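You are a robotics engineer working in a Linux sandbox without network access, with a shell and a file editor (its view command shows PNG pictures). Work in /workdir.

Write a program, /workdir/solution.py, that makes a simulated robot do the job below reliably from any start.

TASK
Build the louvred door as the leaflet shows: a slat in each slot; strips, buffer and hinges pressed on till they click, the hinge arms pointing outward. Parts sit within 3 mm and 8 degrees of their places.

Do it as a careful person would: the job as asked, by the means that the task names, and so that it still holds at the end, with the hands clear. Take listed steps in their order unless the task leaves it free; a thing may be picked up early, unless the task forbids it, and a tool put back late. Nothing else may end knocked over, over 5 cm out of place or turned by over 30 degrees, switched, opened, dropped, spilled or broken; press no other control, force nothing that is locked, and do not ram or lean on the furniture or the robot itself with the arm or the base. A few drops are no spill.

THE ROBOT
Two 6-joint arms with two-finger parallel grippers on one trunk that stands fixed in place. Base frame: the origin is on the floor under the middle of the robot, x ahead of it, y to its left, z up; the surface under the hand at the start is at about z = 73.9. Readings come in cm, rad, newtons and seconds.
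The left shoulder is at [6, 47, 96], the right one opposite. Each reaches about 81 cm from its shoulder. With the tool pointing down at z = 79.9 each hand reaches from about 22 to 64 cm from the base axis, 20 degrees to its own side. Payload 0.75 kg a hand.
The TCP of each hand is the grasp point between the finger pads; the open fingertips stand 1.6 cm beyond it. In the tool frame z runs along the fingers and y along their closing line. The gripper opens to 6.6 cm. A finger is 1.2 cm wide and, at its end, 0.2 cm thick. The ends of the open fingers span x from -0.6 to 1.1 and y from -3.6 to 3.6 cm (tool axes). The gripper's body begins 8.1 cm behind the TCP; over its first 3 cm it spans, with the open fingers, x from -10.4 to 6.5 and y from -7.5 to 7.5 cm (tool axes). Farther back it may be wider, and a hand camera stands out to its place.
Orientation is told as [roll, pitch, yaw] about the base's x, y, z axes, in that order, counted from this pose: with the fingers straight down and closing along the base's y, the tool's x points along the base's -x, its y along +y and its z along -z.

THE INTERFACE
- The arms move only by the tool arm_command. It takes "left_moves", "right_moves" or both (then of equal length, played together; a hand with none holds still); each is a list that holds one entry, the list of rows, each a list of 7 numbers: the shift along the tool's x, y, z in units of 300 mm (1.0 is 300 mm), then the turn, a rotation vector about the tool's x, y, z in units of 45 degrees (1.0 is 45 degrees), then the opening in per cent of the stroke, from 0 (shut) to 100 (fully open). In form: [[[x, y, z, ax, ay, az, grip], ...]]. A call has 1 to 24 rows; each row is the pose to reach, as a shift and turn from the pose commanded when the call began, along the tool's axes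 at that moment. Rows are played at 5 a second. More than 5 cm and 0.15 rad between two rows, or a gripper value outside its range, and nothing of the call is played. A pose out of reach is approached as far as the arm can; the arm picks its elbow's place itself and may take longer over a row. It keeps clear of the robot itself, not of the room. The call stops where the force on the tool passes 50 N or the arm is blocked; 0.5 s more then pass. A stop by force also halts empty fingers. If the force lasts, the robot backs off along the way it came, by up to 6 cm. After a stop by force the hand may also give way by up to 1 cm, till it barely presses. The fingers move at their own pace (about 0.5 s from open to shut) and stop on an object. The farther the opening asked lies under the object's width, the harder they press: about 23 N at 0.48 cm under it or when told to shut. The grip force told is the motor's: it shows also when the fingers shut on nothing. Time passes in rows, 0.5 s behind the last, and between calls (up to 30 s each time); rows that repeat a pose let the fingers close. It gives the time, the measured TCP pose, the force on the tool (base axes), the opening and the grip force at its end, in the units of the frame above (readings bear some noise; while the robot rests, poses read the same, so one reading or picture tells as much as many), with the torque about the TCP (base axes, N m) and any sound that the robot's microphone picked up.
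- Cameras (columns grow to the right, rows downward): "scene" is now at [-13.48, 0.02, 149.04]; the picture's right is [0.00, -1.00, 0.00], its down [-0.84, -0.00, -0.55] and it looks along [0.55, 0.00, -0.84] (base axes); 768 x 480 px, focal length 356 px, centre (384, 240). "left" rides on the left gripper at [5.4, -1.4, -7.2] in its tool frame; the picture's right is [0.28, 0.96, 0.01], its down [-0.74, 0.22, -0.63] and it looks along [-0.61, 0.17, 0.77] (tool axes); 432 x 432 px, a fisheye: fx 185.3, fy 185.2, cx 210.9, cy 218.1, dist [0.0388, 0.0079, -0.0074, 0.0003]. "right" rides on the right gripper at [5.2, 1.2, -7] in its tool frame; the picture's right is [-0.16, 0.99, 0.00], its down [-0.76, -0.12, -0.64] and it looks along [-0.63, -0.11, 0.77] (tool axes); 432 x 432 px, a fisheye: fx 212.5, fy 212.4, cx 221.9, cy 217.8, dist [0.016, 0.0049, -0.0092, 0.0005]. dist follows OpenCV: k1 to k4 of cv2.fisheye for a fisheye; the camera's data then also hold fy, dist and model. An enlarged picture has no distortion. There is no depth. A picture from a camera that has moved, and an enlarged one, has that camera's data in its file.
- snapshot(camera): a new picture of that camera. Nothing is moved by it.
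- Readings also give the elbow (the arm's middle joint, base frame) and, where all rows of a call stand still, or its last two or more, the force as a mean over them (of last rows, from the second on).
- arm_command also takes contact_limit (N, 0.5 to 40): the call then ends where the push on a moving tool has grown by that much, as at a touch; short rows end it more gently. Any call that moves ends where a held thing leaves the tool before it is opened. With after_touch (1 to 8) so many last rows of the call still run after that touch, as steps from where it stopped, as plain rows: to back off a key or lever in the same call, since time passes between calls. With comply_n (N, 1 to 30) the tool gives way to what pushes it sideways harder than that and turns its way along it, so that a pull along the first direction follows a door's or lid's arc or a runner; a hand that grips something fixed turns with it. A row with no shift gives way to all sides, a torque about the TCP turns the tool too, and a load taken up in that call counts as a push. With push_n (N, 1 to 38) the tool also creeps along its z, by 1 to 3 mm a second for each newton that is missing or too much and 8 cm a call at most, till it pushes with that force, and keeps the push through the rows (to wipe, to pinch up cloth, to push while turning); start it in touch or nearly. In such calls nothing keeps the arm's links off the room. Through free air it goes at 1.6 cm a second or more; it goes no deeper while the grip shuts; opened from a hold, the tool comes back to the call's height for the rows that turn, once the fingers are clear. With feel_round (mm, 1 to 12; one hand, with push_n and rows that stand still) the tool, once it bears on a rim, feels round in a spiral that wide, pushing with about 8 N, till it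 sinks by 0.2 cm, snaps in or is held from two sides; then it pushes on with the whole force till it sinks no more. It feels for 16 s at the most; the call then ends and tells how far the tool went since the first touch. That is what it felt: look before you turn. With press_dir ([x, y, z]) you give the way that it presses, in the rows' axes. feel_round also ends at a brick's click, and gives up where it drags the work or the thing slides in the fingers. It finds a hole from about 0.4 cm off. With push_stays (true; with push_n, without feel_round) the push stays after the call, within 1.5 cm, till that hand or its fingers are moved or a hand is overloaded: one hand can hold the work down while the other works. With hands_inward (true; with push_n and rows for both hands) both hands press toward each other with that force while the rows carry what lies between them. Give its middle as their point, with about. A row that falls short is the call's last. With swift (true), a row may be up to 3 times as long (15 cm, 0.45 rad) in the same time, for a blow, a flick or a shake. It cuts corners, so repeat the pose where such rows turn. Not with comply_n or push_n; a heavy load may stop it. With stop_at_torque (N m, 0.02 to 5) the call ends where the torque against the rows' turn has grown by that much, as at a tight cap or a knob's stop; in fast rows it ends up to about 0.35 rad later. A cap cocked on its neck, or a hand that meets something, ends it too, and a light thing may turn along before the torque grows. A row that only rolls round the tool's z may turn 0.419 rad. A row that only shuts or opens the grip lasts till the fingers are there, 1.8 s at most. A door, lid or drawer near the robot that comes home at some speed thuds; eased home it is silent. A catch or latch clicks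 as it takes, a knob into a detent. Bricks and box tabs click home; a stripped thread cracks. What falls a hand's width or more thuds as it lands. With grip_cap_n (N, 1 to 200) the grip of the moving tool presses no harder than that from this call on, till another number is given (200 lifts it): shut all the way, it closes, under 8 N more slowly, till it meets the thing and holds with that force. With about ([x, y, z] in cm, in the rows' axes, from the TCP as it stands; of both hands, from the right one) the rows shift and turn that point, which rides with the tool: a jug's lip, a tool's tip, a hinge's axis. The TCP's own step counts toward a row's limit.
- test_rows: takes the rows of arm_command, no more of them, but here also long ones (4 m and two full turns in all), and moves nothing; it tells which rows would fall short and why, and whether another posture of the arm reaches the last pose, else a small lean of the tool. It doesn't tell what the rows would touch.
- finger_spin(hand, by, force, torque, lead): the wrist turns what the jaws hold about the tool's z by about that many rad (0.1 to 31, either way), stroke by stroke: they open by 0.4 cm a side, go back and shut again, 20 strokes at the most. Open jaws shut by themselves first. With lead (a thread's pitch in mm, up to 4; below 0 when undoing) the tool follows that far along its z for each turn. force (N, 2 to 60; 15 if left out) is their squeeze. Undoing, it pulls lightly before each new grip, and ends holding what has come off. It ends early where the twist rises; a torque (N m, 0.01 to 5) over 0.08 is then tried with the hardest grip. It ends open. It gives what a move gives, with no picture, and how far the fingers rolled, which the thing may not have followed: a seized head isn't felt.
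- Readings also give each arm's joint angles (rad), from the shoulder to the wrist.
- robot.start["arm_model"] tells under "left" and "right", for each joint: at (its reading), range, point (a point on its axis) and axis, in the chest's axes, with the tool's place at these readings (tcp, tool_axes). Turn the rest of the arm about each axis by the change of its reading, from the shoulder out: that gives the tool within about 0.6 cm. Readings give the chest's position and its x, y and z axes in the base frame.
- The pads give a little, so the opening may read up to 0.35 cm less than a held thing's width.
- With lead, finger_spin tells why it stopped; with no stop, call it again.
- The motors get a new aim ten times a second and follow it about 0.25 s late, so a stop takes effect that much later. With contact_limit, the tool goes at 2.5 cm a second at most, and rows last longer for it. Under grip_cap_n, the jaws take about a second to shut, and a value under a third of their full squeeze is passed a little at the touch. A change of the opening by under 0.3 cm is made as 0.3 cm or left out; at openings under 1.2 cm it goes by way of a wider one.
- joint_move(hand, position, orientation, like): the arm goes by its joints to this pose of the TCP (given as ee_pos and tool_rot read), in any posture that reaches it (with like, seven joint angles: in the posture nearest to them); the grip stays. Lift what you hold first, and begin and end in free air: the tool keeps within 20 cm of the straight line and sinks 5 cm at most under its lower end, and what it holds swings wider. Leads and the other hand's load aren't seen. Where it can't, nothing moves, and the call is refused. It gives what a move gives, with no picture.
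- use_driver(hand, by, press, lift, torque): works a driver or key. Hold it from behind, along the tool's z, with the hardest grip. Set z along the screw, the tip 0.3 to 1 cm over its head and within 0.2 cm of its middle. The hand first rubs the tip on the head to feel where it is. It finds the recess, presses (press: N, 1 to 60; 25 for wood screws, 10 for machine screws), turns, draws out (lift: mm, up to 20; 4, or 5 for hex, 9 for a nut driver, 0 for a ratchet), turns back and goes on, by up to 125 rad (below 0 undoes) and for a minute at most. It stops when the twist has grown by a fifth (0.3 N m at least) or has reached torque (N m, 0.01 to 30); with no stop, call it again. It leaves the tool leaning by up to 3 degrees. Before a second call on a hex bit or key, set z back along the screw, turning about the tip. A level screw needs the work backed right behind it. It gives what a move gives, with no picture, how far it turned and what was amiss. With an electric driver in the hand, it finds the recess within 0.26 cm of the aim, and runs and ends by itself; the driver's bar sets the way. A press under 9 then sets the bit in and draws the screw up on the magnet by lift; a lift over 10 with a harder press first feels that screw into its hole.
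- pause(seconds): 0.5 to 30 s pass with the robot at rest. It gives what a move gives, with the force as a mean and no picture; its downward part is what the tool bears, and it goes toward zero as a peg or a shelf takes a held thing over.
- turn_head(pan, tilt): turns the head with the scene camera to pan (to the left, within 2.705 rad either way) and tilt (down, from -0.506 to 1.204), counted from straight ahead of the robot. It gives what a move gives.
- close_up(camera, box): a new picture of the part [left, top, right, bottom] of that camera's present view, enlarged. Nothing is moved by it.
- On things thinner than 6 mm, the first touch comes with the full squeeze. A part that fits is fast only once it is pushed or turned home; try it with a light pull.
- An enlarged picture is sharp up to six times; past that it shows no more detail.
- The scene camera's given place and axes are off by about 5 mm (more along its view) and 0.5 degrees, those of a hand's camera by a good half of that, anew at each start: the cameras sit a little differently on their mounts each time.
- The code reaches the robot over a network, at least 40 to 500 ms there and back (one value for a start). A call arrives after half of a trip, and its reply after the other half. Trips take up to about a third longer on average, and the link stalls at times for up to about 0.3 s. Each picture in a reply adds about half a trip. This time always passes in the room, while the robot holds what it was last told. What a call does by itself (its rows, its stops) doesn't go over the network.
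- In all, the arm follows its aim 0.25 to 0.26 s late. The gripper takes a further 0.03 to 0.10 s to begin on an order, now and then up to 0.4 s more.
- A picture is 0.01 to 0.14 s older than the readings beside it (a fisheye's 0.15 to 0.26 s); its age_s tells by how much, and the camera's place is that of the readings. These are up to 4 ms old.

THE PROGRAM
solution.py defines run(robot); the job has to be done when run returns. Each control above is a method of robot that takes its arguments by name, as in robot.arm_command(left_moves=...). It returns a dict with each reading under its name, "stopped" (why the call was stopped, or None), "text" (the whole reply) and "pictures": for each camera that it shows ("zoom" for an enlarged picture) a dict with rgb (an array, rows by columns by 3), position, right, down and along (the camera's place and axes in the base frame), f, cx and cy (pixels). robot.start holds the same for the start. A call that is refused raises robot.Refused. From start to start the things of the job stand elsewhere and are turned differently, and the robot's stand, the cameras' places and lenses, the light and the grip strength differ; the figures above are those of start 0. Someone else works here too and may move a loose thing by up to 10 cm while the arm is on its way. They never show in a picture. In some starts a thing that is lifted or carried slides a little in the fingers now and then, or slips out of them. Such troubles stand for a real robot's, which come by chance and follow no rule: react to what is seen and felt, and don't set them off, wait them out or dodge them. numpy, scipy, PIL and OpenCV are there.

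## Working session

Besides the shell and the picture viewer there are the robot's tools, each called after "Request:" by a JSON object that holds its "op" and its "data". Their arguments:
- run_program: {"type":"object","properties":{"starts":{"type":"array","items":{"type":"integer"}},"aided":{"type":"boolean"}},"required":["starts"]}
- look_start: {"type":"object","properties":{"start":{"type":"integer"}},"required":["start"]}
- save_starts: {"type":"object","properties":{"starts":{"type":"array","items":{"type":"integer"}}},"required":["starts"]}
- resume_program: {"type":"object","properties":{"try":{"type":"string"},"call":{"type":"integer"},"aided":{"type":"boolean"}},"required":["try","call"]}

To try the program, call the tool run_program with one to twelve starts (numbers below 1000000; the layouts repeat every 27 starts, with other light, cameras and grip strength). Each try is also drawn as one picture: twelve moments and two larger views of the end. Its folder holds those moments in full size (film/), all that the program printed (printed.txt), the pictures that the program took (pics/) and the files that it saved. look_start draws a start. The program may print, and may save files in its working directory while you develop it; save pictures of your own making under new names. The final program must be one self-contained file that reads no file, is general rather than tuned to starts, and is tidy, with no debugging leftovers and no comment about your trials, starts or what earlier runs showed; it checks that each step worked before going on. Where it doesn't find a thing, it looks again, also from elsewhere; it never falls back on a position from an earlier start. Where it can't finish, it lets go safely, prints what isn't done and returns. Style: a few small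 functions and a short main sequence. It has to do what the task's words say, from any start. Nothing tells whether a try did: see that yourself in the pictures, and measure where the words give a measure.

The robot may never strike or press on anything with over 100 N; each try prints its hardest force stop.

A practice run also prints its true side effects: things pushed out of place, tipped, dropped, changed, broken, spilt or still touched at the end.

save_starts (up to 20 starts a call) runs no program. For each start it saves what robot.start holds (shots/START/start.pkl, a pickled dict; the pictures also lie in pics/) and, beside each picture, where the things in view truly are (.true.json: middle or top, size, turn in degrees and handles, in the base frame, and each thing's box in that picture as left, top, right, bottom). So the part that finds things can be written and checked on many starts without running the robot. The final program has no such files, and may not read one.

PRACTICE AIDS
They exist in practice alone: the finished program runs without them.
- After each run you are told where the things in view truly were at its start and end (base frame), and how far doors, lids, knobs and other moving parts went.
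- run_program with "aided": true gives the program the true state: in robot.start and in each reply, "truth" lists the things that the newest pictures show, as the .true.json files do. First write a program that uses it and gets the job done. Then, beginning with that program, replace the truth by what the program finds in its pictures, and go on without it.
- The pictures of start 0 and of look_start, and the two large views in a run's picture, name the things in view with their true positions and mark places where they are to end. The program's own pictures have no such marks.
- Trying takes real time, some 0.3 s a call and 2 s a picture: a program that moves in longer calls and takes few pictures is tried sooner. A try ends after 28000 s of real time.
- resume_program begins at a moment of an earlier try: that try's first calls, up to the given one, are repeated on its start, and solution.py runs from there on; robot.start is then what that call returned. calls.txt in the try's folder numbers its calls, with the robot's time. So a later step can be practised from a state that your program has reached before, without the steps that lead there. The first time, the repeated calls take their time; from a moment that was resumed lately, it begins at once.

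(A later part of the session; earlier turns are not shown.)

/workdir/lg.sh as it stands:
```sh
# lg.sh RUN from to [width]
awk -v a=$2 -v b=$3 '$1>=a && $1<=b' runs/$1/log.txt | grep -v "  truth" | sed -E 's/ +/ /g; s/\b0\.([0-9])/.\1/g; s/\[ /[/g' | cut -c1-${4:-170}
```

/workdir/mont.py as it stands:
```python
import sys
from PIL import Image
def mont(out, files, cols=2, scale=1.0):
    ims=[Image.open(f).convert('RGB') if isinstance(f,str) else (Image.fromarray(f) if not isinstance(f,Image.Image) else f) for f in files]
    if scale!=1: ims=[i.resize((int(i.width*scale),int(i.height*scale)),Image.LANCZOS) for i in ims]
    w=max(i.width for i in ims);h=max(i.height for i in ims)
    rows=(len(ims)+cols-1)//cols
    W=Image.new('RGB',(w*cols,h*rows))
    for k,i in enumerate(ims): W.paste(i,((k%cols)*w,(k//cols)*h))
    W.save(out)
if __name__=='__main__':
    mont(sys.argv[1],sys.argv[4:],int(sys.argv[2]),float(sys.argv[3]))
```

Request:
{"op": "run_program", "data": {"starts": [0,1,2,3,4,5,6,7,8,9], "aided": true}}

```text
start 0: the program ran to its end; ended at 1393 s after 813 calls; force stops 0; side effects: none; picture: runs/022_start0/film.png
truly, at the start (base frame, cm): door frame middle [45.3, -2.9, 76.2], turned -101.0 degrees; louvre slat middle [59.4, 41.8, 76.4], turned 0.0 degrees; louvre slat middle [58.7, 38.8, 76.4], turned 0.0 degrees; louvre slat middle [58.0, 35.8, 76.4], turned 0.0 degrees; louvre slat middle [57.3, 32.8, 76.4], turned 0.0 degrees; louvre slat middle [56.6, 29.8, 76.4], turned 0.0 degrees; louvre slat middle [56.0, 26.7, 76.4], turned 0.0 degrees; louvre slat middle [55.3, 23.7, 76.4], turned 0.0 degrees; louvre slat middle [54.6, 20.7, 76.4], turned 0.0 degrees; cover strip middle [39.6, -25.6, 74.7], turned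 -4.0 degrees; cover strip middle [60.8, -25.3, 74.7], turned -90.0 degrees; door hinge middle [49.0, -43.2, 75.3], turned 126.0 degrees; door hinge middle [33.1, -43.4, 76.0], turned 67.0 degrees; door buffer middle [40.3, -43.6, 74.7], turned -177.0 degrees; hinge holder middle [42.4, -34.7, 74.8], turned -97.0 degrees; slat rack middle [57.0, 31.3, 74.9], turned -103.0 degrees
truly, at the end (base frame, cm): door frame middle [45.7, -2.9, 76.2], turned -100.0 degrees; louvre slat middle [47.5, 7.8, 75.8], turned 80.0 degrees; louvre slat middle [47.1, 4.7, 75.8], turned 80.0 degrees; louvre slat middle [46.5, 1.7, 75.8], turned 80.0 degrees; louvre slat middle [46.0, -1.4, 75.8], turned 80.0 degrees; louvre slat middle [45.4, -4.4, 75.8], turned 80.0 degrees; louvre slat middle [45.0, -7.5, 75.8], turned 80.0 degrees; louvre slat middle [44.4, -10.5, 75.8], turned 80.0 degrees; louvre slat middle [43.8, -13.6, 75.8], turned 80.0 degrees; cover strip middle [37.8, -1.5, 78.3], turned 80.0 degrees; cover strip middle [53.7, -4.2, 78.3], turned -100.0 degrees; door hinge middle [59.8, 5.7, 78.4], turned -99.0 degrees; door hinge middle [56.1, -15.6, 78.4], turned -99.0 degrees; door buffer middle [35.3, -1.1, 77.8], turned -165.0 degrees; corner post middle [37.6, 80.3, 82.2], turned -96.0 degrees; plinth clip middle [40.4, -73.9, 76.1], turned -95.0 degrees
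seated 13 clicked 5 real 1187 cpu 95

start 1: the program ran to its end; ended at 1421 s after 910 calls; force stops 0; side effects: none; picture: runs/022_start1/film.png
truly, at the start (base frame, cm): door frame middle [39.7, 12.3, 76.3], turned 0.0 degrees; louvre slat middle [37.9, 53.0, 76.5], turned 100.0 degrees; louvre slat middle [38.4, 50.1, 76.5], turned 100.0 degrees; louvre slat middle [38.9, 47.2, 76.5], turned 100.0 degrees; louvre slat middle [39.5, 44.3, 76.5], turned 100.0 degrees; louvre slat middle [40.0, 41.4, 76.5], turned 100.0 degrees; louvre slat middle [40.5, 38.4, 76.5], turned 100.0 degrees; louvre slat middle [41.0, 35.5, 76.5], turned 100.0 degrees; louvre slat middle [41.5, 32.6, 76.5], turned 100.0 degrees; cover strip middle [43.2, -12.5, 74.9], turned 0.0 degrees; cover strip middle [41.2, -34.8, 74.9], turned -178.0 degrees; door hinge middle [70.3, -20.5, 76.2], turned -125.0 degrees; door hinge middle [50.4, -5.0, 75.5], turned -58.0 degrees; door buffer middle [35.3, -3.2, 74.9], turned 112.0 degrees; slat rack middle [39.7, 42.8, 75.1], turned -80.0 degrees; hinge holder middle [40.9, -28.7, 75.0], turned -87.0 degrees
truly, at the end (base frame, cm): door frame middle [40.2, 14.1, 76.3], turned 3.0 degrees; louvre slat middle [29.9, 13.5, 75.9], turned 3.0 degrees; louvre slat middle [32.8, 13.8, 75.9], turned 3.0 degrees; louvre slat middle [35.8, 13.8, 75.9], turned 3.0 degrees; louvre slat middle [38.7, 14.0, 75.9], turned 3.0 degrees; louvre slat middle [41.7, 14.2, 75.9], turned 3.0 degrees; louvre slat middle [44.7, 14.4, 75.9], turned 3.0 degrees; louvre slat middle [47.6, 14.5, 75.9], turned 3.0 degrees; louvre slat middle [50.6, 14.7, 75.9], turned 3.0 degrees; cover strip middle [40.6, 6.4, 78.3], turned -177.0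 degrees; cover strip middle [39.7, 21.8, 78.3], turned -177.0 degrees; door hinge middle [49.9, 26.5, 78.4], turned 3.0 degrees; door hinge middle [29.2, 25.3, 78.4], turned 3.0 degrees; door buffer middle [40.7, 4.0, 77.9], turned -79.0 degrees; slat rack middle [39.7, 42.8, 75.1], turned -80.0 degrees; cupboard top middle [38.1, 70.5, 77.5], turned 171.0 degrees
488 FAILED the strip does not go in
569 FAILED the strip does not go in
805 FAILED the hinge is not where it should be
seated 13 clicked 5 real 1354 cpu 124

start 2: the program ran to its end; ended at 1246 s after 673 calls; force stops 0; side effects: none; picture: runs/022_start2/film.png
truly, at the start (base frame, cm): door frame middle [44.5, -3.1, 77.3], turned -87.0 degrees; louvre slat middle [31.9, 42.9, 77.5], turned 122.0 degrees; louvre slat middle [33.6, 40.1, 77.5], turned 122.0 degrees; louvre slat middle [35.3, 37.4, 77.5], turned 122.0 degrees; louvre slat middle [37.0, 34.7, 77.5], turned 122.0 degrees; louvre slat middle [38.7, 32.0, 77.5], turned 122.0 degrees; louvre slat middle [40.4, 29.3, 77.5], turned 122.0 degrees; louvre slat middle [42.1, 26.5, 77.5], turned 122.0 degrees; louvre slat middle [43.8, 23.8, 77.5], turned 122.0 degrees; cover strip middle [47.5, -26.1, 75.8], turned 0.0 degrees; cover strip middle [45.9, -45.7, 75.8], turned -1.0 degrees; door hinge middle [69.5, -34.6, 77.1], turned -86.0 degrees; door hinge middle [51.2, -31.3, 76.4], turned -94.0 degrees; door buffer middle [33.8, -30.8, 75.7], turned 35.0 degrees; slat rack middle [37.9, 33.3, 76.0], turned -58.0 degrees; hinge holder middle [46.8, -37.3, 75.8], turned -86.0 degrees
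truly, at the end (base frame, cm): door frame middle [44.5, -3.1, 77.3], turned -87.0 degrees; louvre slat middle [44.8, 7.5, 77.2], turned 78.0 degrees; louvre slat middle [44.1, 4.9, 76.8], turned 93.0 degrees; louvre slat middle [44.1, 1.7, 76.8], turned 93.0 degrees; louvre slat middle [44.4, -1.5, 76.8], turned 93.0 degrees; louvre slat middle [44.6, -4.7, 76.8], turned 93.0 degrees; louvre slat middle [44.6, -8.0, 76.8], turned 93.0 degrees; louvre slat middle [45.0, -11.1, 76.8], turned 93.0 degrees; louvre slat middle [45.0, -14.4, 76.8], turned 93.0 degrees; cover strip middle [47.5, -26.1, 75.8], turned 0.0 degrees; cover strip middle [45.9, -45.7, 75.8], turned -1.0 degrees; door hinge middle [69.5, -34.6, 77.1], turned -86.0 degrees; door hinge middle [51.2, -31.3, 76.4], turned -94.0 degrees; door buffer middle [33.8, -30.8, 75.7], turned 35.0 degrees; slat rack middle [37.9, 33.4, 76.0], turned -58.0 degrees; leaflet middle [76.3, 12.6, 88.1], turned -80.0 degrees
544 FAILED the slat is not where it should be
577 FAILED no hand can get at the slat
593 FAILED no hand can get at the slat
609 FAILED no hand can get at the slat
625 FAILED no hand can get at the slat
640 FAILED no hand can get at the slat
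657 FAILED no hand can get at the slat
673 FAILED no hand can get at the slat
LOST no hand can get at the slat
seated 7 clicked 0 real 1116 cpu 207

start 3: the program ran to its end; ended at 1308 s after 782 calls; force stops 0; side effects: none; picture: runs/022_start3/film.png
truly, at the start (base frame, cm): door frame middle [38.6, 0.6, 77.0], turned -16.0 degrees; louvre slat middle [36.1, 35.6, 77.2], turned 81.0 degrees; louvre slat middle [37.4, 33.1, 77.2], turned 81.0 degrees; louvre slat middle [38.7, 30.6, 77.2], turned 81.0 degrees; louvre slat middle [39.9, 28.1, 77.2], turned 81.0 degrees; louvre slat middle [41.2, 25.6, 77.2], turned 81.0 degrees; louvre slat middle [42.4, 23.1, 77.2], turned 81.0 degrees; louvre slat middle [43.7, 20.5, 77.2], turned 81.0 degrees; louvre slat middle [45.0, 18.0, 77.2], turned 81.0 degrees; cover strip middle [32.3, -19.9, 75.7], turned -10.0 degrees; cover strip middle [32.1, -27.4, 75.7], turned -21.0 degrees; door hinge middle [39.4, -45.4, 76.9], turned -50.0 degrees; door hinge middle [49.0, -40.9, 76.9], turned -166.0 degrees; door buffer middle [35.4, -15.2, 75.7], turned -98.0 degrees; hinge holder middle [29.0, -37.2, 75.7], turned -99.0 degrees; slat rack middle [40.5, 26.8, 75.9], turned -63.0 degrees
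truly, at the end (base frame, cm): door frame middle [38.7, 0.8, 77.0], turned -15.0 degrees; louvre slat middle [29.2, 3.3, 76.6], turned -15.0 degrees; louvre slat middle [31.9, 2.6, 76.6], turned -15.0 degrees; louvre slat middle [34.6, 2.0, 76.6], turned -15.0 degrees; louvre slat middle [37.4, 1.2, 76.6], turned 165.0 degrees; louvre slat middle [40.1, 0.5, 76.6], turned 165.0 degrees; louvre slat middle [42.8, -0.2, 76.6], turned 165.0 degrees; louvre slat middle [45.5, -0.9, 76.6], turned -15.0 degrees; louvre slat middle [48.2, -1.6, 76.6], turned -15.0 degrees; cover strip middle [36.8, -6.2, 78.9], turned -15.0 degrees; cover strip middle [40.5, 7.9, 78.9], turned -14.0 degrees; door hinge middle [51.0, 9.2, 79.0], turned -14.0 degrees; door hinge middle [32.0, 14.1, 79.0], turned -15.0 degrees; door buffer middle [36.2, -8.5, 78.5], turned -86.0 degrees; hinge holder middle [29.0, -37.2, 75.7], turned -99.0 degrees; plinth clip middle [27.4, -74.3, 77.0], turned -99.0 degrees
735 FAILED the buffer is not where it should be
seated 13 clicked 5 real 1150 cpu 100

start 4: the program ran to its end; ended at 1280 s after 808 calls; force stops 0; side effects: none; picture: runs/022_start4/film.png
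truly, at the start (base frame, cm): door frame middle [41.4, -1.5, 77.1], turned 7.0 degrees; louvre slat middle [23.5, 42.1, 77.3], turned 101.0 degrees; louvre slat middle [25.4, 40.0, 77.3], turned 101.0 degrees; louvre slat middle [27.4, 37.8, 77.3], turned 101.0 degrees; louvre slat middle [29.3, 35.7, 77.3], turned 101.0 degrees; louvre slat middle [31.3, 33.5, 77.3], turned 101.0 degrees; louvre slat middle [33.2, 31.4, 77.3], turned 101.0 degrees; louvre slat middle [35.2, 29.2, 77.3], turned 101.0 degrees; louvre slat middle [37.1, 27.1, 77.3], turned 101.0 degrees; cover strip middle [43.3, -21.1, 75.7], turned 12.0 degrees; cover strip middle [45.1, -28.9, 75.7], turned -172.0 degrees; door hinge middle [64.9, -23.2, 76.9], turned -87.0 degrees; door hinge middle [40.2, -46.4, 76.9], turned 109.0 degrees; door buffer middle [67.9, -38.5, 75.7], turned -17.0 degrees; hinge holder middle [46.8, -36.2, 75.8], turned -79.0 degrees; slat rack middle [30.3, 34.6, 75.9], turned -48.0 degrees
truly, at the end (base frame, cm): door frame middle [41.6, -1.1, 77.1], turned 7.0 degrees; louvre slat middle [31.5, -2.5, 76.7], turned -173.0 degrees; louvre slat middle [34.4, -2.0, 76.7], turned -173.0 degrees; louvre slat middle [37.3, -1.6, 76.7], turned 7.0 degrees; louvre slat middle [40.2, -1.3, 76.7], turned 7.0 degrees; louvre slat middle [43.1, -1.0, 76.7], turned 7.0 degrees; louvre slat middle [45.9, -0.5, 76.7], turned -173.0 degrees; louvre slat middle [48.8, -0.1, 76.7], turned 7.0 degrees; louvre slat middle [51.7, 0.2, 76.7], turned 7.0 degrees; cover strip middle [42.6, -8.6, 79.0], turned -173.0 degrees; cover strip middle [40.6, 6.3, 79.0], turned 7.0 degrees; door hinge middle [30.0, 9.0, 79.2], turned 7.0 degrees; door hinge middle [50.2, 11.6, 79.2],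 turned 7.0 degrees; door buffer middle [42.9, -11.0, 78.6], turned -127.0 degrees; board rest middle [29.7, 61.0, 75.6], turned -93.0 degrees; cupboard top middle [32.9, 66.6, 78.1], turned -180.0 degrees
seated 13 clicked 5 real 1131 cpu 98

start 5: the program ran to its end; ended at 967 s after 707 calls; force stops 5, the hardest at 50 N; side effects: none; picture: runs/022_start5/film.png
truly, at the start (base frame, cm): door frame middle [41.3, 8.8, 76.3], turned -175.0 degrees; louvre slat middle [45.5, 56.3, 76.5], turned 105.0 degrees; louvre slat middle [46.3, 53.5, 76.5], turned 105.0 degrees; louvre slat middle [47.0, 50.8, 76.5], turned 105.0 degrees; louvre slat middle [47.8, 48.1, 76.5], turned 105.0 degrees; louvre slat middle [48.5, 45.3, 76.5], turned 105.0 degrees; louvre slat middle [49.2, 42.6, 76.5], turned 105.0 degrees; louvre slat middle [50.0, 39.9, 76.5], turned 105.0 degrees; louvre slat middle [50.7, 37.1, 76.5], turned 105.0 degrees; cover strip middle [53.9, -9.9, 75.0], turned -174.0 degrees; cover strip middle [49.8, -14.9, 75.0], turned 4.0 degrees; door hinge middle [49.2, -23.1, 76.7], turned -86.0 degrees; door hinge middle [51.0, -31.9, 76.2], turned 137.0 degrees; door buffer middle [66.8, -22.8, 75.0], turned 30.0 degrees; slat rack middle [48.1, 46.7, 75.2], turned -75.0 degrees; hinge holder middle [44.9, -23.4, 75.0], turned -86.0 degrees
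truly, at the end (base frame, cm): door frame middle [41.3, 8.6, 76.3], turned -175.0 degrees; louvre slat middle [51.2, 9.5, 75.9], turned -175.0 degrees; louvre slat middle [48.3, 9.3, 75.9], turned -175.0 degrees; louvre slat middle [45.5, 9.0, 75.9], turned -175.0 degrees; louvre slat middle [42.7, 8.7, 75.9], turned -175.0 degrees; louvre slat middle [39.9, 8.5, 75.9], turned -175.0 degrees; louvre slat middle [37.1, 8.2, 75.9], turned -175.0 degrees; louvre slat middle [34.3, 8.0, 75.9], turned -175.0 degrees; louvre slat middle [31.4, 7.7, 75.9], turned -175.0 degrees; cover strip middle [40.6, 15.9, 78.2], turned 5.0 degrees; cover strip middle [42.0, 1.3, 78.2], turned 6.0 degrees; door hinge middle [52.3, -1.7, 78.3], turned -174.0 degrees; door hinge middle [32.6, -3.6, 78.3], turned -175.0 degrees; door buffer middle [40.4, 18.3, 77.8], turned -133.0 degrees; cupboard top middle [32.4, 76.2, 77.5], turned -171.0 degrees; board rest middle [34.4, 75.1, 74.9], turned -81.0 degrees
245 FAILED the slat is not where it should be
657 FAILED the right arm stopped: stopped in row 3 (right hand): the force on the tool passed its limit at 50 N (the read
660 FAILED the right arm stopped: stopped in row 3 (right hand): the force on the tool passed its limit at 50 N (the read
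663 FAILED the right arm stopped: stopped in row 3 (right hand): the force on the tool passed its limit at 50 N (the read
666 FAILED the right arm stopped: stopped in row 4 (right hand): the force on the tool passed its limit at 50 N (the read
669 FAILED the right arm stopped: stopped in row 4 (right hand): the force on the tool passed its limit at 50 N (the read
seated 13 clicked 5 real 886 cpu 89

start 6: the program ran to its end; ended at 477 s after 285 calls; force stops 0; side effects: lv slat6 is still touched; picture: runs/022_start6/film.png
truly, at the start (base frame, cm): door frame middle [38.4, -6.8, 76.6], turned -80.0 degrees; louvre slat middle [37.8, 40.9, 76.8], turned 101.0 degrees; louvre slat middle [38.4, 37.8, 76.8], turned 101.0 degrees; louvre slat middle [39.0, 34.7, 76.8], turned 101.0 degrees; louvre slat middle [39.6, 31.6, 76.8], turned 101.0 degrees; louvre slat middle [40.3, 28.5, 76.8], turned 101.0 degrees; louvre slat middle [40.9, 25.4, 76.8], turned 101.0 degrees; louvre slat middle [41.5, 22.3, 76.8], turned 101.0 degrees; louvre slat middle [42.1, 19.1, 76.8], turned 101.0 degrees; cover strip middle [50.4, -27.2, 75.2], turned 10.0 degrees; cover strip middle [50.6, -48.6, 75.2], turned 11.0 degrees; door hinge middle [64.9, -35.8, 75.8], turned 2.0 degrees; door hinge middle [66.8, -29.3, 76.5], turned 77.0 degrees; door buffer middle [53.3, -32.9, 75.1], turned -57.0 degrees; hinge holder middle [48.7, -41.7, 75.2], turned -78.0 degrees; slat rack middle [39.9, 30.0, 75.4], turned -79.0 degrees
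truly, at the end (base frame, cm): door frame middle [38.5, -6.8, 76.6], turned -80.0 degrees; louvre slat middle [37.8, 40.7, 76.8], turned 97.0 degrees; louvre slat middle [38.4, 37.6, 76.8], turned 98.0 degrees; louvre slat middle [39.1, 34.5, 76.8], turned 99.0 degrees; louvre slat middle [39.7, 31.4, 76.8], turned 100.0 degrees; louvre slat middle [40.3, 28.3, 76.8], turned 100.0 degrees; louvre slat middle [40.9, 25.1, 76.8], turned 100.0 degrees; louvre slat middle [37.0, 4.8, 100.1], turned 80.0 degrees; louvre slat middle [40.4, -17.7, 76.2], turned 100.0 degrees; cover strip middle [50.4, -27.2, 75.2], turned 10.0 degrees; cover strip middle [50.6, -48.6, 75.2], turned 11.0 degrees; door hinge middle [64.9, -35.8, 75.8], turned 2.0 degrees; door hinge middle [66.8, -29.3, 76.5], turned 77.0 degrees; door buffer middle [53.3, -32.9, 75.1], turned -57.0 degrees; slat rack middle [40.0, 29.8, 75.4], turned -79.0 degrees; leaflet middle [74.5, 5.5, 88.0], turned -83.0 degrees
137 FAILED the slat is not where it should be
161 FAILED the slat is not between the right fingers
182 FAILED the slat is not where it should be
203 FAILED the slat is not where it should be
223 FAILED the slat is not where it should be
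243 FAILED the slat is not where it should be
264 FAILED the slat is not where it should be
285 FAILED the slat is not where it should be
LOST the slat is not where it should be
seated 1 clicked 0 real 462 cpu 74

start 7: the program ran to its end; ended at 1153 s after 841 calls; force stops 0; side effects: none; picture: runs/022_start7/film.png
truly, at the start (base frame, cm): door frame middle [38.5, 1.7, 76.7], turned -101.0 degrees; louvre slat middle [53.5, 44.4, 76.9], turned -178.0 degrees; louvre slat middle [52.6, 41.5, 76.9], turned -177.0 degrees; louvre slat middle [53.8, 38.8, 76.9], turned -178.0 degrees; louvre slat middle [54.0, 35.9, 76.9], turned -178.0 degrees; louvre slat middle [54.1, 33.1, 76.9], turned -178.0 degrees; louvre slat middle [54.2, 30.3, 76.9], turned -178.0 degrees; louvre slat middle [54.4, 27.5, 76.9], turned -178.0 degrees; louvre slat middle [54.5, 24.7, 76.9], turned -178.0 degrees; cover strip middle [53.5, -16.5, 75.4], turned -88.0 degrees; cover strip middle [36.9, -20.3, 75.4], turned 13.0 degrees; door hinge middle [30.1, -46.8, 76.5], turned 150.0 degrees; door hinge middle [39.7, -44.7, 76.5], turned -59.0 degrees; door buffer middle [22.6, -30.3, 75.4], turned 90.0 degrees; hinge holder middle [37.1, -31.7, 75.4], turned -62.0 degrees
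truly, at the end (base frame, cm): door frame middle [39.1, 2.3, 76.7], turned -101.0 degrees; louvre slat middle [41.1, 11.9, 76.3], turned -101.0 degrees; louvre slat middle [40.4, 9.2, 76.3], turned 79.0 degrees; louvre slat middle [39.8, 6.4, 76.3], turned 79.0 degrees; louvre slat middle [39.3, 3.6, 76.3], turned 79.0 degrees; louvre slat middle [38.8, 0.9, 76.3], turned 79.0 degrees; louvre slat middle [38.3, -1.9, 76.3], turned 79.0 degrees; louvre slat middle [37.8, -4.7, 76.3], turned 79.0 degrees; louvre slat middle [37.1, -7.4, 76.3], turned 79.0 degrees; cover strip middle [46.3, 0.8, 78.6], turned -101.0 degrees; cover strip middle [31.9, 3.7, 78.6], turned 79.0 degrees; door hinge middle [48.2, -9.6, 78.7], turned -101.0 degrees; door hinge middle [52.0, 9.8, 78.7], turned -101.0 degrees; door buffer middle [29.6, 4.2, 78.2], turned 56.0 degrees; plinth clip middle [34.8, -73.3, 76.8], turned -98.0 degrees; leg plate middle [41.6, -74.2, 76.6], turned -98.0 degrees
seated 13 clicked 5 real 1109 cpu 90

start 8: the program ran to its end; ended at 1391 s after 987 calls; force stops 0; side effects: lv buffer is still touched; picture: runs/022_start8/film.png
truly, at the start (base frame, cm): door frame middle [41.6, -1.0, 76.3], turned -91.0 degrees; louvre slat middle [54.0, 43.2, 76.5], turned -164.0 degrees; louvre slat middle [54.8, 40.4, 76.5], turned -164.0 degrees; louvre slat middle [55.5, 37.7, 76.5], turned -164.0 degrees; louvre slat middle [56.2, 35.0, 76.5], turned -164.0 degrees; louvre slat middle [57.0, 32.3, 76.5], turned -164.0 degrees; louvre slat middle [56.3, 29.2, 76.5], turned -165.0 degrees; louvre slat middle [58.5, 26.9, 76.5], turned -164.0 degrees; louvre slat middle [59.2, 24.2, 76.5], turned -164.0 degrees; cover strip middle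 [60.2, -19.3, 75.0], turned -87.0 degrees; cover strip middle [42.0, -28.6, 75.0], turned 178.0 degrees; door hinge middle [47.6, -42.4, 76.1], turned 36.0 degrees; door hinge middle [42.7, -43.2, 75.6], turned -81.0 degrees; door buffer middle [52.0, -24.7, 75.0], turned -150.0 degrees; hinge holder middle [44.3, -37.9, 75.0], turned -90.0 degrees; slat rack middle [56.6, 33.7, 75.2], turned -75.0 degrees
truly, at the end (base frame, cm): door frame middle [42.2, -1.1, 76.3], turned -91.0 degrees; louvre slat middle [42.4, 8.7, 75.9], turned 89.0 degrees; louvre slat middle [42.3, 5.9, 75.9], turned 89.0 degrees; louvre slat middle [42.3, 3.1, 75.9], turned 89.0 degrees; louvre slat middle [42.3, 0.3, 75.9], turned 89.0 degrees; louvre slat middle [42.2, -2.5, 75.9], turned 89.0 degrees; louvre slat middle [42.2, -5.3, 75.9], turned 89.0 degrees; louvre slat middle [42.2, -8.1, 75.9], turned 89.0 degrees; louvre slat middle [42.1, -10.9, 75.9], turned 89.0 degrees; cover strip middle [34.9, -1.0, 78.2], turned -91.0 degrees; cover strip middle [49.5, -1.2, 78.2], turned 89.0 degrees; door hinge middle [53.2, -11.1, 78.3], turned -92.0 degrees; door hinge middle [53.6, 8.6, 78.3], turned -91.0 degrees; door buffer middle [32.5, -0.7, 80.6], turned -168.0 degrees; hinge holder middle [44.3, -37.9, 75.0], turned -90.0 degrees; slat rack middle [56.5, 33.8, 75.2], turned -75.0 degrees
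817 FAILED the buffer is not where it should be
856 FAILED the buffer is not where it should be
885 FAILED the buffer is not where it should be
902 FAILED the buffer is not where it should be
924 FAILED the buffer is not where it should be
941 FAILED the buffer is not where it should be
970 FAILED the buffer is not where it should be
987 FAILED the buffer is not where it should be
LOST the buffer is not where it should be
seated 12 clicked 4 real 1289 cpu 122

start 9: the program ran to its end; ended at 1796 s after 1011 calls; force stops 5, the hardest at 70 N; side effects: none; picture: runs/022_start9/film.png
truly, at the start (base frame, cm): door frame middle [47.0, -8.0, 76.9], turned -92.0 degrees; louvre slat middle [52.6, 39.2, 77.1], turned 114.0 degrees; louvre slat middle [51.7, 36.2, 77.1], turned 114.0 degrees; louvre slat middle [50.7, 33.2, 77.1], turned 114.0 degrees; louvre slat middle [49.8, 30.2, 77.1], turned 114.0 degrees; louvre slat middle [48.9, 27.2, 77.1], turned 114.0 degrees; louvre slat middle [48.0, 24.2, 77.1], turned 114.0 degrees; louvre slat middle [47.1, 21.2, 77.1], turned 114.0 degrees; louvre slat middle [46.1, 18.2, 77.1], turned 114.0 degrees; cover strip middle [48.4, -31.1, 75.4], turned 6.0 degrees; cover strip middle [55.1, -35.9, 75.4], turned 2.0 degrees; door hinge middle [60.7, -51.4, 76.0], turned -88.0 degrees; door hinge middle [39.6, -52.2, 76.7], turned 19.0 degrees; door buffer middle [48.8, -53.2, 75.4], turned -118.0 degrees; slat rack middle [49.4, 28.7, 75.6], turned -107.0 degrees; hinge holder middle [49.0, -44.2, 75.5], turned -92.0 degrees
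truly, at the end (base frame, cm): door frame middle [46.8, -7.9, 76.9], turned -91.0 degrees; louvre slat middle [47.0, 3.0, 76.5], turned 89.0 degrees; louvre slat middle [47.0, -0.1, 76.5], turned 89.0 degrees; louvre slat middle [46.9, -3.3, 76.5], turned 89.0 degrees; louvre slat middle [46.9, -6.4, 76.5], turned 89.0 degrees; louvre slat middle [46.8, -9.5, 76.5], turned 89.0 degrees; louvre slat middle [46.8, -12.7, 76.5], turned 89.0 degrees; louvre slat middle [46.6, -15.8, 76.5], turned 89.0 degrees; louvre slat middle [46.6, -19.0, 76.5], turned 89.0 degrees; cover strip middle [38.7, -7.8, 79.0], turned -91.0 degrees; cover strip middle [55.0, -8.1, 79.0], turned 89.0 degrees; door hinge middle [59.1, -19.2, 79.1], turned -91.0 degrees; door hinge middle [59.6, 2.8, 79.1], turned -91.0 degrees; door buffer middle [48.8, -53.2, 75.4], turned -118.0 degrees; hinge holder middle [49.1, -44.1, 75.5], turned -92.0 degrees; plinth clip middle [51.9, -81.0, 76.7], turned -92.0 degrees
711 FAILED the hinge is not where it should be
830 FAILED the right arm stopped: stopped in row 2 (right hand): the force on the tool passed its limit at 70 N (the read
856 FAILED the right arm stopped: stopped in row 2 (right hand): the force on the tool passed its limit at 57 N (the read
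882 FAILED the right arm stopped: stopped in row 2 (right hand): the force on the tool passed its limit at 68 N (the read
907 FAILED the buffer is not where it should be
932 FAILED the buffer is not where it should be
959 FAILED the right arm stopped: stopped in row 3 (right hand): the force on the tool passed its limit at 64 N (the read
988 FAILED the right arm stopped: stopped in row 2 (right hand): the force on the tool passed its limit at 67 N (the read
1011 FAILED the buffer is not where it should be
LOST the buffer is not where it should be
seated 12 clicked 4 real 1447 cpu 141
```

```bash
cd /workdir; sh lg.sh 022_start6 119 205 200; ls runs/022_start6 | grep -E "^[fk]01[2-9]" | tr '\n' ' '
```

```text
 121 look seated [.96] 47/49 75/76 w70 | 337/423 336/357 w79 like .88 [.01 -.04 -.05 0. 0. 0. ] [-.02 .01 .02 -0. -0. -0. ]
 121 misfit .1 [.08 -.019 .036 -.001 -.004 -.001]
 121 ===== slat 1
 121 pick left w0.6 at [0. -2.6 .8] z[0. 0. -1.] x[-0. -1. -0.] 5.26 0 [0. 0. 0.]
 128 look pick [.88] 90/100 63/72 w75 like .4 [.07 -.11 -.09 -.01 0. 0. ]
 132 err 0 [.077 .148 .19 -.006 .004 .002]
 133 closed .54 .6
 137 look lifted [.42, .6] 42/48 28/65 w46 like .15 [-.03 .02 -.19 .01 -.03 -0. ]
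 137 FAILED the slat is not where it should be
 147 frame [.27, .32, .35, .94] 1.04
 147 find racked slat 6 ['*93', '*90', '*90', '*89', '*88', '*88', '54', '52', '48'] [41.1 24.1 76.8] [39.4 33.3 76.7] [38.8 36.3 76.7]
 147 find strip 4 ['*65', '*62', '53', '53', '52', '47', '46'] [49.8 -27.7 74.3] [49.7 -48.8 74.3]
 147 find hinge 4 ['*80', '80', '*66', '50', '44', '42', '41'] [67.6 -30.3 75.4] [64.1 -38.3 76. ]
 147 find buffer 3 ['*85', '28', '22', '21', '19', '19'] [52.1 -33.5 75.1]
 147 find holder 1 ['*79', '65', '60', '59'] [47.8 -41.9 75.1]
 147 swap w0.6 at [0. 0. .8] z[0. 0. -1.] x[-0. -1. -0.]
 156 look meet [.5, .61] 26/38 48/58 31/75 w45 like .26 [-.04 -.01 .12 -.01 .03 .02]
 160 err 0 [4.992 -.272 -2.154 -.014 -.457 .004]
 161 closed .0 .6
 161 FAILED the slat is not between the right fingers
 173 frame [.3, .32, .35, .93] 1.04
 173 find racked slat 6 ['*93', '*90', '*90', '*90', '*89', '*89', '54', '52', '50'] [41.1 24.1 76.8] [40.5 27.1 76.8] [40. 30.2 76.7]
 173 find strip 4 ['*66', '*65', '*62', '53', '53', '53', '47'] [77.1 27.3 75.9] [49.8 -27.7 74.3] [49.7 -48.8 74.3]
 173 find hinge 4 ['*81', '80', '*65', '50', '45', '42', '39'] [67.6 -30.3 75.4] [64.2 -38.2 76. ]
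 173 find buffer 3 ['*85', '44', '28', '28', '28', '25'] [52.1 -33.5 75.1]
 173 find holder 1 ['*78', '66', '59', '59'] [47.9 -41.9 75.1]
 173 swap w0.6 at [0. 0. .8] z[0. 0. -1.] x[-0. -1. -0.]
 182 look meet [.31, .43] 33/87 52/125 35/68 w41 like .16 [.18 -.02 .01 -.04 .02 -.01]
 182 FAILED the slat is not where it should be
 194 frame [.29, .36, .94, .94] 1.04
 194 find racked slat 6 ['*93', '*91', '*90', '*90', '*89', '*89', '54', '52', '49'] [41.1 24.1 76.8] [38.8 36.3 76.7] [40. 30.2 76.8]
 194 find strip 4 ['*66', '*65', '*62', '53', '53', '47', '46'] [77.1 27.3 75.9] [49.8 -27.7 74.3] [49.7 -48.8 74.3]
 194 find hinge 4 ['*81', '80', '*66', '50', '45', '40', '37'] [67.6 -30.4 75.4] [64.1 -38.3 76. ]
 194 find buffer 3 ['*85', '30', '29', '27', '27', '26'] [52.1 -33.5 75.1]
 194 find holder 1 ['*79', '65', '60', '59'] [47.9 -41.9 75.1]
 194 swap w0.6 at [0. 0. .8] z[0. 0. -1.] x[-0. -1. -0.]
 203 look meet [.35, .32] 59/87 45/120 14/129 w15 like .16 [-.05 -.02 -.1 -.08 -.03 -0. ]
 203 FAILED the slat is not where it should be
f0121_seated.jpg f0128_pick.jpg f0137_lifted.jpg f0147_survey.jpg f0156_meet.jpg f0173_survey.jpg f0182_meet.jpg f0194_survey.jpg k0137_bad.pkl k0137_wide.pkl k0156_wide.pkl k0182_bad.pkl k0182_wide.pkl 
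```

```bash
cd /workdir && python mont.py v/m.jpg 1 0.55 runs/022_start6/f0137_lifted.jpg runs/022_start6/f0182_meet.jpg
```

```text
(no output)
```

View /workdir/v/m.jpg

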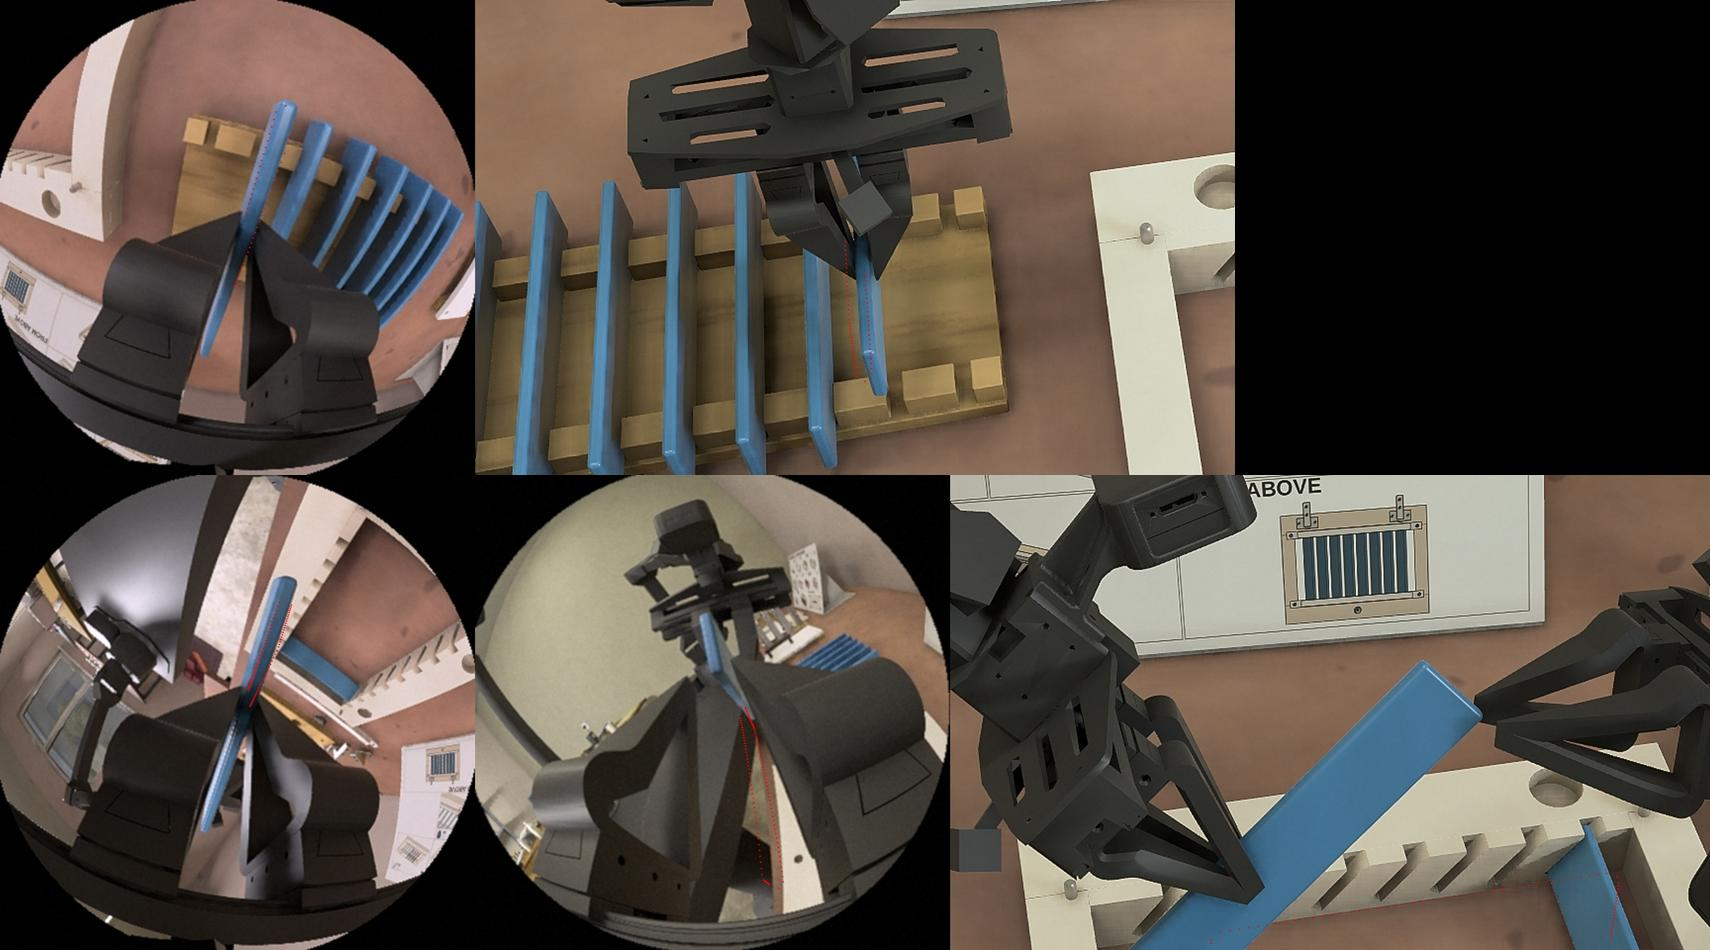

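```bash
cd /workdir && sh lg.sh 022_start6 0 100 420 | grep -v " err"; for s in 0 1 2 3 4 5 7 8 9; do sh lg.sh 022_start$s 0 62 150 | grep -E "calibrated|racked" | sed -E "s/\['.*'\]//"; done
```

```text
 10 frame [.26, .27, .29, .29, .3, .3, .31, .32, .33, .33, .85, .85] 1.06
 11 learn None .95 686
 16 learn left .74 605
 19 learn left .8 637
 22 learn left .87 677
 25 learn left .78 451
 28 learn left .8 475
 31 learn left .8 571
 38 learn right .86 621
 41 learn right .83 533
 44 learn right .85 533
 47 learn right .77 528
 50 learn right .82 618
 53 learn right .76 530
 54 calibrated [-.009 -.018 .015 -.007 -.024 -.008 -.033 .005 .001 .056 .045 -.04 -.071 .281 .834 -.007 .014 .014 -1.411 -.988 .392 -.019 -.024] [.002 .003 .003 .002 .002 .003 .002 .003 .004 .002 .003 .004 .146 .108 .171 .001 .002 .002 .096 .082 .114 .002 .003] 1.04 74.29 [38.212 -7.409 77.828 0. 0. -1.405]
 61 frame [.31, .74, .94, .94] 1.04
 61 find racked slat 8 ['*91', '*91', '*90', '*90', '*90', '*89', '*88', '*88', '57', '55', '55'] [42.2 18.1 76.8] [40.5 27.3 76.8] [41.1 24.3 76.8]
 61 find strip 4 ['*66', '*65', '*62', '53', '52', '46', '45'] [77.1 27.3 75.9] [49.8 -27.7 74.3] [49.7 -48.8 74.3]
 61 find hinge 4 ['*81', '81', '*65', '50', '43', '40', '38'] [67.6 -30.3 75.4] [64.2 -38.2 76. ]
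 61 find buffer 3 ['*85', '*35', '29', '27', '27', '27'] [52.1 -33.5 75.1] [35.1 -50.9 75.1]
 61 find holder 1 ['*79', '66', '61', '59'] [47.9 -41.9 75.1]
 61 ===== slat 0
 61 pick left w0.6 at [0. -2.6 .8] z[0. 0. -1.] x[-0. -1. -0.] 5.88 0 [0. 0. 0.]
 66 look pick [.87] 91/100 64/75 w77 like .42 [-.06 0. -0. -.01 0. -0. ]
 71 closed .54 .6
 75 look lifted [.81] 36/44 49/59 w78 like .71 [-.26 -.17 .59 0. .05 -.01]
 75 swap w0.6 at [0. 0. .8] z[0. 0. -1.] x[-0. -1. -0.]
 85 look meet [.61, .6] 15/38 54/129 109/124 w44 like .46 [-.1 -.02 -.77 .02 -.07 .07]
 89 closed .58 .6
 96 look taken [.87] 48/72 75/84 122/124 w67 like .67 [.19 .08 .23 .01 .01 0. ]
 54 calibrated [.006 -.003 -0. -.019 .001 -.021 -.01 -.006 .002 .017 .011 -.04 -.504 .177 .543 .002 -.001 -.001 -.159 .61 .22 .001 -.009] [.002 .003 .
 61 find racked slat 8  [56.1 26.7 76.5] [54.7 20.6 76.5] [57.5 32.8 76.5]
 55 calibrated [.004 .001 -.002 -.021 -.004 .024 -.036 -.002 -.003 .076 .046 .04 -.369 -.147 .312 .005 .006 .009 .574 -.115 .401 -.01 -.002] [.002 .00
 62 find racked slat 8  [39.2 47.1 76.5] [40.2 41.2 76.5] [39.7 44.2 76.5]
 54 calibrated [.024 -.006 -.002 -.049 .01 .084 -.001 -.006 -.002 .018 -.019 .037 .733 -.383 .783 0. -.001 -.005 -.384 -.584 1.203 .006 -.023] [.002 .
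 61 find racked slat 8  [38.9 32.2 77.7] [33.7 40.3 77.6] [40.6 29.4 77.7]
 53 calibrated [.007 .002 .005 .007 -.016 -.06 -.001 .002 .002 .014 -.03 .003 -.651 -.17 .285 -.005 0. -.006 -.82 .578 .725 .004 -.016] [.003 .003 .00
 60 find racked slat 8  [41.6 25.8 77. ] [40.3 28.4 77. ] [45.4 18.3 77. ]
 54 calibrated [-.035 .006 -.002 .104 -.023 -.008 -.012 .001 -.001 .036 -.015 -.041 -.619 -.241 .684 .001 .007 .007 -.126 .043 .751 -.009 -.014] [.002
 61 find racked slat 8  [35.6 29.5 77.1] [29.7 36. 77.1] [37.5 27.4 77.1]
 54 calibrated [-.01 .001 -.002 .011 -.027 .003 .005 0. .001 -.027 -.01 -.038 -.186 -.142 .439 -.004 .002 .002 -.524 -.121 .323 -.003 -.012] [.002 .00
 61 find racked slat 8  [51.1 36.9 76.5] [47.5 50.6 76.5] [46.1 56. 76.4]
 55 calibrated [-.005 .004 -.009 .035 .044 .072 .011 -.004 -.002 .006 -.01 .029 .065 .111 -.375 -.007 -.008 -.006 -1.491 .603 .802 .01 -.013] [.002 .0
 62 find racked slat 8  [52.1 41.9 77.1] [54.1 25.1 77.1] [53.3 39.2 77.1]
 54 calibrated [-.004 .003 -0. .032 .018 -.026 .02 .006 -.004 -.041 -.016 .012 .221 .065 -.734 0. -.009 -.009 -.354 .534 .34 .012 .002] [.003 .003 .00
 61 find racked slat 8  [59. 24.7 76.5] [58.2 27.4 76.5] [55.2 38.2 76.5]
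 54 calibrated [.005 -.008 .002 -.043 -.035 .037 .01 -0. .002 -.047 -.005 .009 .048 -.458 .022 .004 -.004 .008 .42 .352 .736 -.008 -.004] [.002 .003 .
 61 find racked slat 8  [48.5 23.6 77.1] [47.5 20.6 77.1] [49.4 26.7 77.1]
```

```bash
cd /workdir && sh lg.sh 022_start9 690 712 200; echo ...; sh lg.sh 022_start9 808 831 330; sh lg.sh 022_start9 895 907 200; echo; sh lg.sh 022_start8 780 817 200
```

```text
 694 look meet [.72] 163/216 130/181 119/172 w69 like .62 [-.05 -.02 .06 0. .02 .01]
 697 err 0 [-.053 -.009 .041 .001 -0. .001]
 698 closed 1.56 1.6
 705 look taken [.68] 109/149 100/156 83/121 w64 like .63 [-.01 -.02 -.07 -0. 0. -0. ]
 708 err 2.85 [-.246 -.081 -.121 .002 .001 -.007]
 711 look hover [.73] 107/144 4/7 w65 | 88/101 76/92 w81 like .25 [-.03 .01 .03 0. .01 0. ] [-.01 0. .01 0. -0. -0. ]
 711 FAILED the hinge is not where it should be
...
 812 look seated [.76] 131/181 92/110 w72 | 95/117 123/139 w80 like .61 [.09 -.03 -.01 -.01 0. 0. ] [-.01 .01 -0. -0. -0. -0. ]
 812 misfit .13 [.018 .112 -.01 -.005 -.01 .002]
 812 fast True
 812 ===== buffer 12
 820 find buffer 1 ['*61', '60', '60', '60'] [49.3 -53.8 75.5]
 820 pick right w1.7 at [0. 0. .8] z[.2 -.7 -.7] x[-.2 .7 -.7] 4.42 0 [0. 0. 0.]
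 826 look pick [.54] 49/65 21/62 w39 like .38 [-.1 .2 -.12 -0. -.01 0. ]
 830 TEXT ['stopped in row 2 (right hand): the force on the tool passed its limit at 70 N (the readings are from after the stop); the commanded pose is now the measured one'] []
 830 FAILED the right arm stopped: stopped in row 2 (right hand): the force on the tool passed its limit at 70 N (the readings are from after the stop); the commanded pose is now the measured one
 901 find buffer 1 ['*63', '63', '63', '55'] [49.3 -53.8 75.5]
 901 pick right w1.7 at [0. 0. .8] z[.2 -.7 -.7] x[-.2 .7 -.7] 4.83 0 [0. 0. 0.]
 907 look pick [.57] 53/66 11/45 w34 like .43 [-.1 .2 -.11 -0. -0. .01]
 907 FAILED the buffer is not where it should be

 780 press 23 22.38 False [51.609 -10.693 80.743]
 781 TEXT ['heard: snap'] ['heard']
 781 press 29 28.25 True [51.62 -10.683 80.632]
 787 look seated [.72] 123/182 77/94 w67 | 132/156 140/172 w78 like .67 [.06 .05 .07 -0. 0. -0. ] [.04 .03 0. -0. 0. 0. ]
 787 misfit .06 [-.001 .004 .056 -.002 -0. -.006]
 787 fast True
 787 ===== buffer 12
 795 find buffer 1 ['*64', '62', '62', '62'] [52.4 -24.7 74.8]
 795 pick right w1.5 at [-0. -0. .7] z[.2 -.8 -.5] x[-.1 .5 -.9] 8.03 0 [0. 0. 0.]
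 802 look pick [.69] 48/60 40/65 w62 like .63 [.01 .04 -.01 -0. -0. -.03]
 806 err 0 [-.146 -.206 -.074 .012 -.003 -.001]
 807 closed 1.35 1.5
 811 look lifted [.78] 49/60 0/0 w70 like .53 [.12 0. .17 -0. .03 0. ]
 814 err 2.73 [-.048 -.364 .211 .009 .002 .003]
 817 look hover [.67] 37/60 28/36 w63 | 125/150 226/275 w79 like .22 [.04 -.01 -.03 -0. 0. 0. ] [-.11 .01 .02 0. -.01 0. ]
 817 FAILED the buffer is not where it should be
```

```bash
cd /workdir && sh lg.sh 022_start5 238 245 200; echo ...; sh lg.sh 022_start5 640 657 330; echo; sh lg.sh 022_start2 520 562 200; echo; sh lg.sh 022_start1 424 460 200
```

```text
 240 look lifted [.87] 59/65 79/93 w76 like .63 [-.05 -.01 -.06 .01 0. 0. ]
 242 err 5.14 [.141 .279 .051 0. .001 -.008]
 245 look hover [.88] 57/62 0/0 w70 | 195/230 266/296 w84 like .23 [0. -.01 .13 -.01 -0. -0. ] [-.02 -0. .01 -0. 0. 0. ]
 245 FAILED the slat is not where it should be
...
 645 look meet [.68] 8/11 46/66 8/13 w65 like .48 [.1 .01 -.13 .01 -.01 -0. ]
 648 err 0 [-.017 -.085 .048 .006 .001 .005]
 649 closed 1.47 1.5
 656 look taken [.71, .69] 2/9 47/59 7/9 w49 like .34 [.04 -0. .03 -0. -.02 -0. ]
 657 TEXT ['stopped in row 3 (right hand): the force on the tool passed its limit at 50 N (the readings are from after the stop) (hand on the other arm); the commanded pose is now the measured one'] []
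 657 FAILED the right arm stopped: stopped in row 3 (right hand): the force on the tool passed its limit at 50 N (the readings are from after the stop) (hand on the other arm); the commanded pose is now the measured one

 521 look taken [.79] 91/127 47/56 41/42 w71 like .5 [.03 .01 -.02 -0. -.01 0. ]
 524 err 5.6 [.203 .125 -.051 0. -.001 -.001]
 527 look hover [.91] 48/54 79/84 w87 | 107/128 189/205 w83 like .58 [-.03 .02 -.03 0. -0. 0. ] [.02 0. -.02 -0. 0. 0. ]
 529 err 4.6 [-.335 .116 -.132 -.004 -.004 -.004]
 532 look hover [.93] 49/54 81/84 w86 | 101/120 179/193 w83 like .53 [-0. .01 -0. -0. -0. 0. ] [0. 0. -0. 0. 0. -0.]
 533 err 4.15 [.142 -.115 .149 .004 0. .006]
 534 rel 3.5 [.255 .221 -3.786 -.004 .006 -.002] [-12.1 -13.1 3.7]
 535 rel 2.8 [.452 .331 -3.408 -.007 .006 -.008] [-11. -16.2 8.3]
 538 look in [.95] 48/51 81/83 w89 | 94/105 167/179 w86 like .57 [.02 0. .03 -.01 .01 -0. ] [-0. -0. .01 0. -0. -0. ]
 538 misfit 3.45 [.503 .355 -3.381 .002 .01 -.015]
 538 depth [.7 1. 1.3 1.6]
 544 look seated [.41] 46/78 19/82 w29 | 103/153 178/195 w67 like .01 [-.11 1.62 .32 .01 .01 -.06] [0. .01 -.02 -0. -0. -0. ]
 544 FAILED the slat is not where it should be
 554 frame [.31, .31, .68, .86] 1.07
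 554 find [] 1 []
 554 find [] 3 []
 554 find strip 4 ['*78', '*67', '48', '40', '40', '40', '39'] [48. -25.9 75.1] [46.5 -45.5 75.1]
 554 find hinge 4 ['*74', '73', '*68', '39', '35', '34', '34'] [68.3 -34.4 76.3] [49.7 -30.7 76.9]
 554 find buffer 3 ['*41', '40', '33', '32', '26', '22'] [34. -30.4 76. ]
 554 find holder 1 ['*81', '66', '61', '61'] [47.3 -37. 76.1]
 561 find slat 1 ['7']
 561 find slat 1 ['36', '35', '31']

 424 look hover [.74] 102/135 87/117 w70 | 137/162 297/322 w83 like .42 [-.13 .05 -.16 .01 .01 0. ] [-.02 -0. -0. 0. 0. 0. ]
 426 err 1.79 [.242 -.131 -.231 .007 .007 .01 ]
 429 look hover [.76] 101/133 92/119 w70 | 137/159 299/320 w85 like .49 [-.13 .05 -.12 .01 -.01 -0. ] [-.01 -0. 0. 0. 0. 0. ]
 430 err 1.34 [-.234 .059 .179 -.005 -.01 -.002]
 431 rel .9 [.089 -.176 .584 -.001 -.004 .003] [-2.5 -2. 1.4]
 432 rel .5 [.055 -.158 .527 -0. -.003 .003] [-10.9 -20.6 3.3]
 433 rel .1 [-.223 .043 .69 .009 .008 .01 ] [2. 6.2 5.8]
 436 look in [.74] 103/139 86/114 w65 | 101/116 292/312 w86 like .48 [.01 .04 -.01 .01 -.01 0. ] [.16 .2 .01 -0. 0. .01]
 436 misfit .71 [-.035 -.205 .641 .002 .01 -.002]
 438 err 2.79 [.181 -.195 -.604 .014 .004 0. ]
 441 look hover [.72] 100/140 87/118 w69 | 154/197 289/306 w76 like .44 [-.04 .04 .01 .01 -0. 0. ] [-.02 -.19 -.01 0. 0. -0. ]
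 443 err 1.79 [.112 .044 -.104 -0. .002 .003]
 446 look hover [.74] 102/139 89/116 w69 | 140/161 300/322 w86 like .46 [.03 .05 -.03 .01 0. 0. ] [-0. 0. -.01 0. -0. 0. ]
 447 err 1.34 [-.034 -.124 -.315 .007 .001 -.003]
 448 rel .9 [.024 -.206 .834 -.005 -.003 -.002] [-11.4 -23.5 2.1]
 449 rel .5 [-.175 -.048 .692 .002 .006 -.001] [-.4 -.9 4.6]
 450 rel .1 [-.224 -.002 .58 .009 .005 -.003] [-9.9 -21.3 7.7]
 453 look in [.72] 102/140 80/112 w64 | 100/116 291/310 w85 like .48 [.03 .04 -.01 .01 -.01 0. ] [.14 .18 0. -0. -0. 0. ]
 453 misfit .68 [-.023 -.205 .559 -.005 .007 -.003]
 455 err 2.79 [.055 -.09 -.432 .002 -.004 .003]
 458 look hover [.76] 105/137 88/114 w70 | 141/172 294/315 w81 like .46 [-.04 .05 -0. .01 0. -0. ] [-.01 -.01 -.01 0. 0. -0. ]
 460 err 1.79 [.22 -.06 -.151 .007 -.002 -.002]
```

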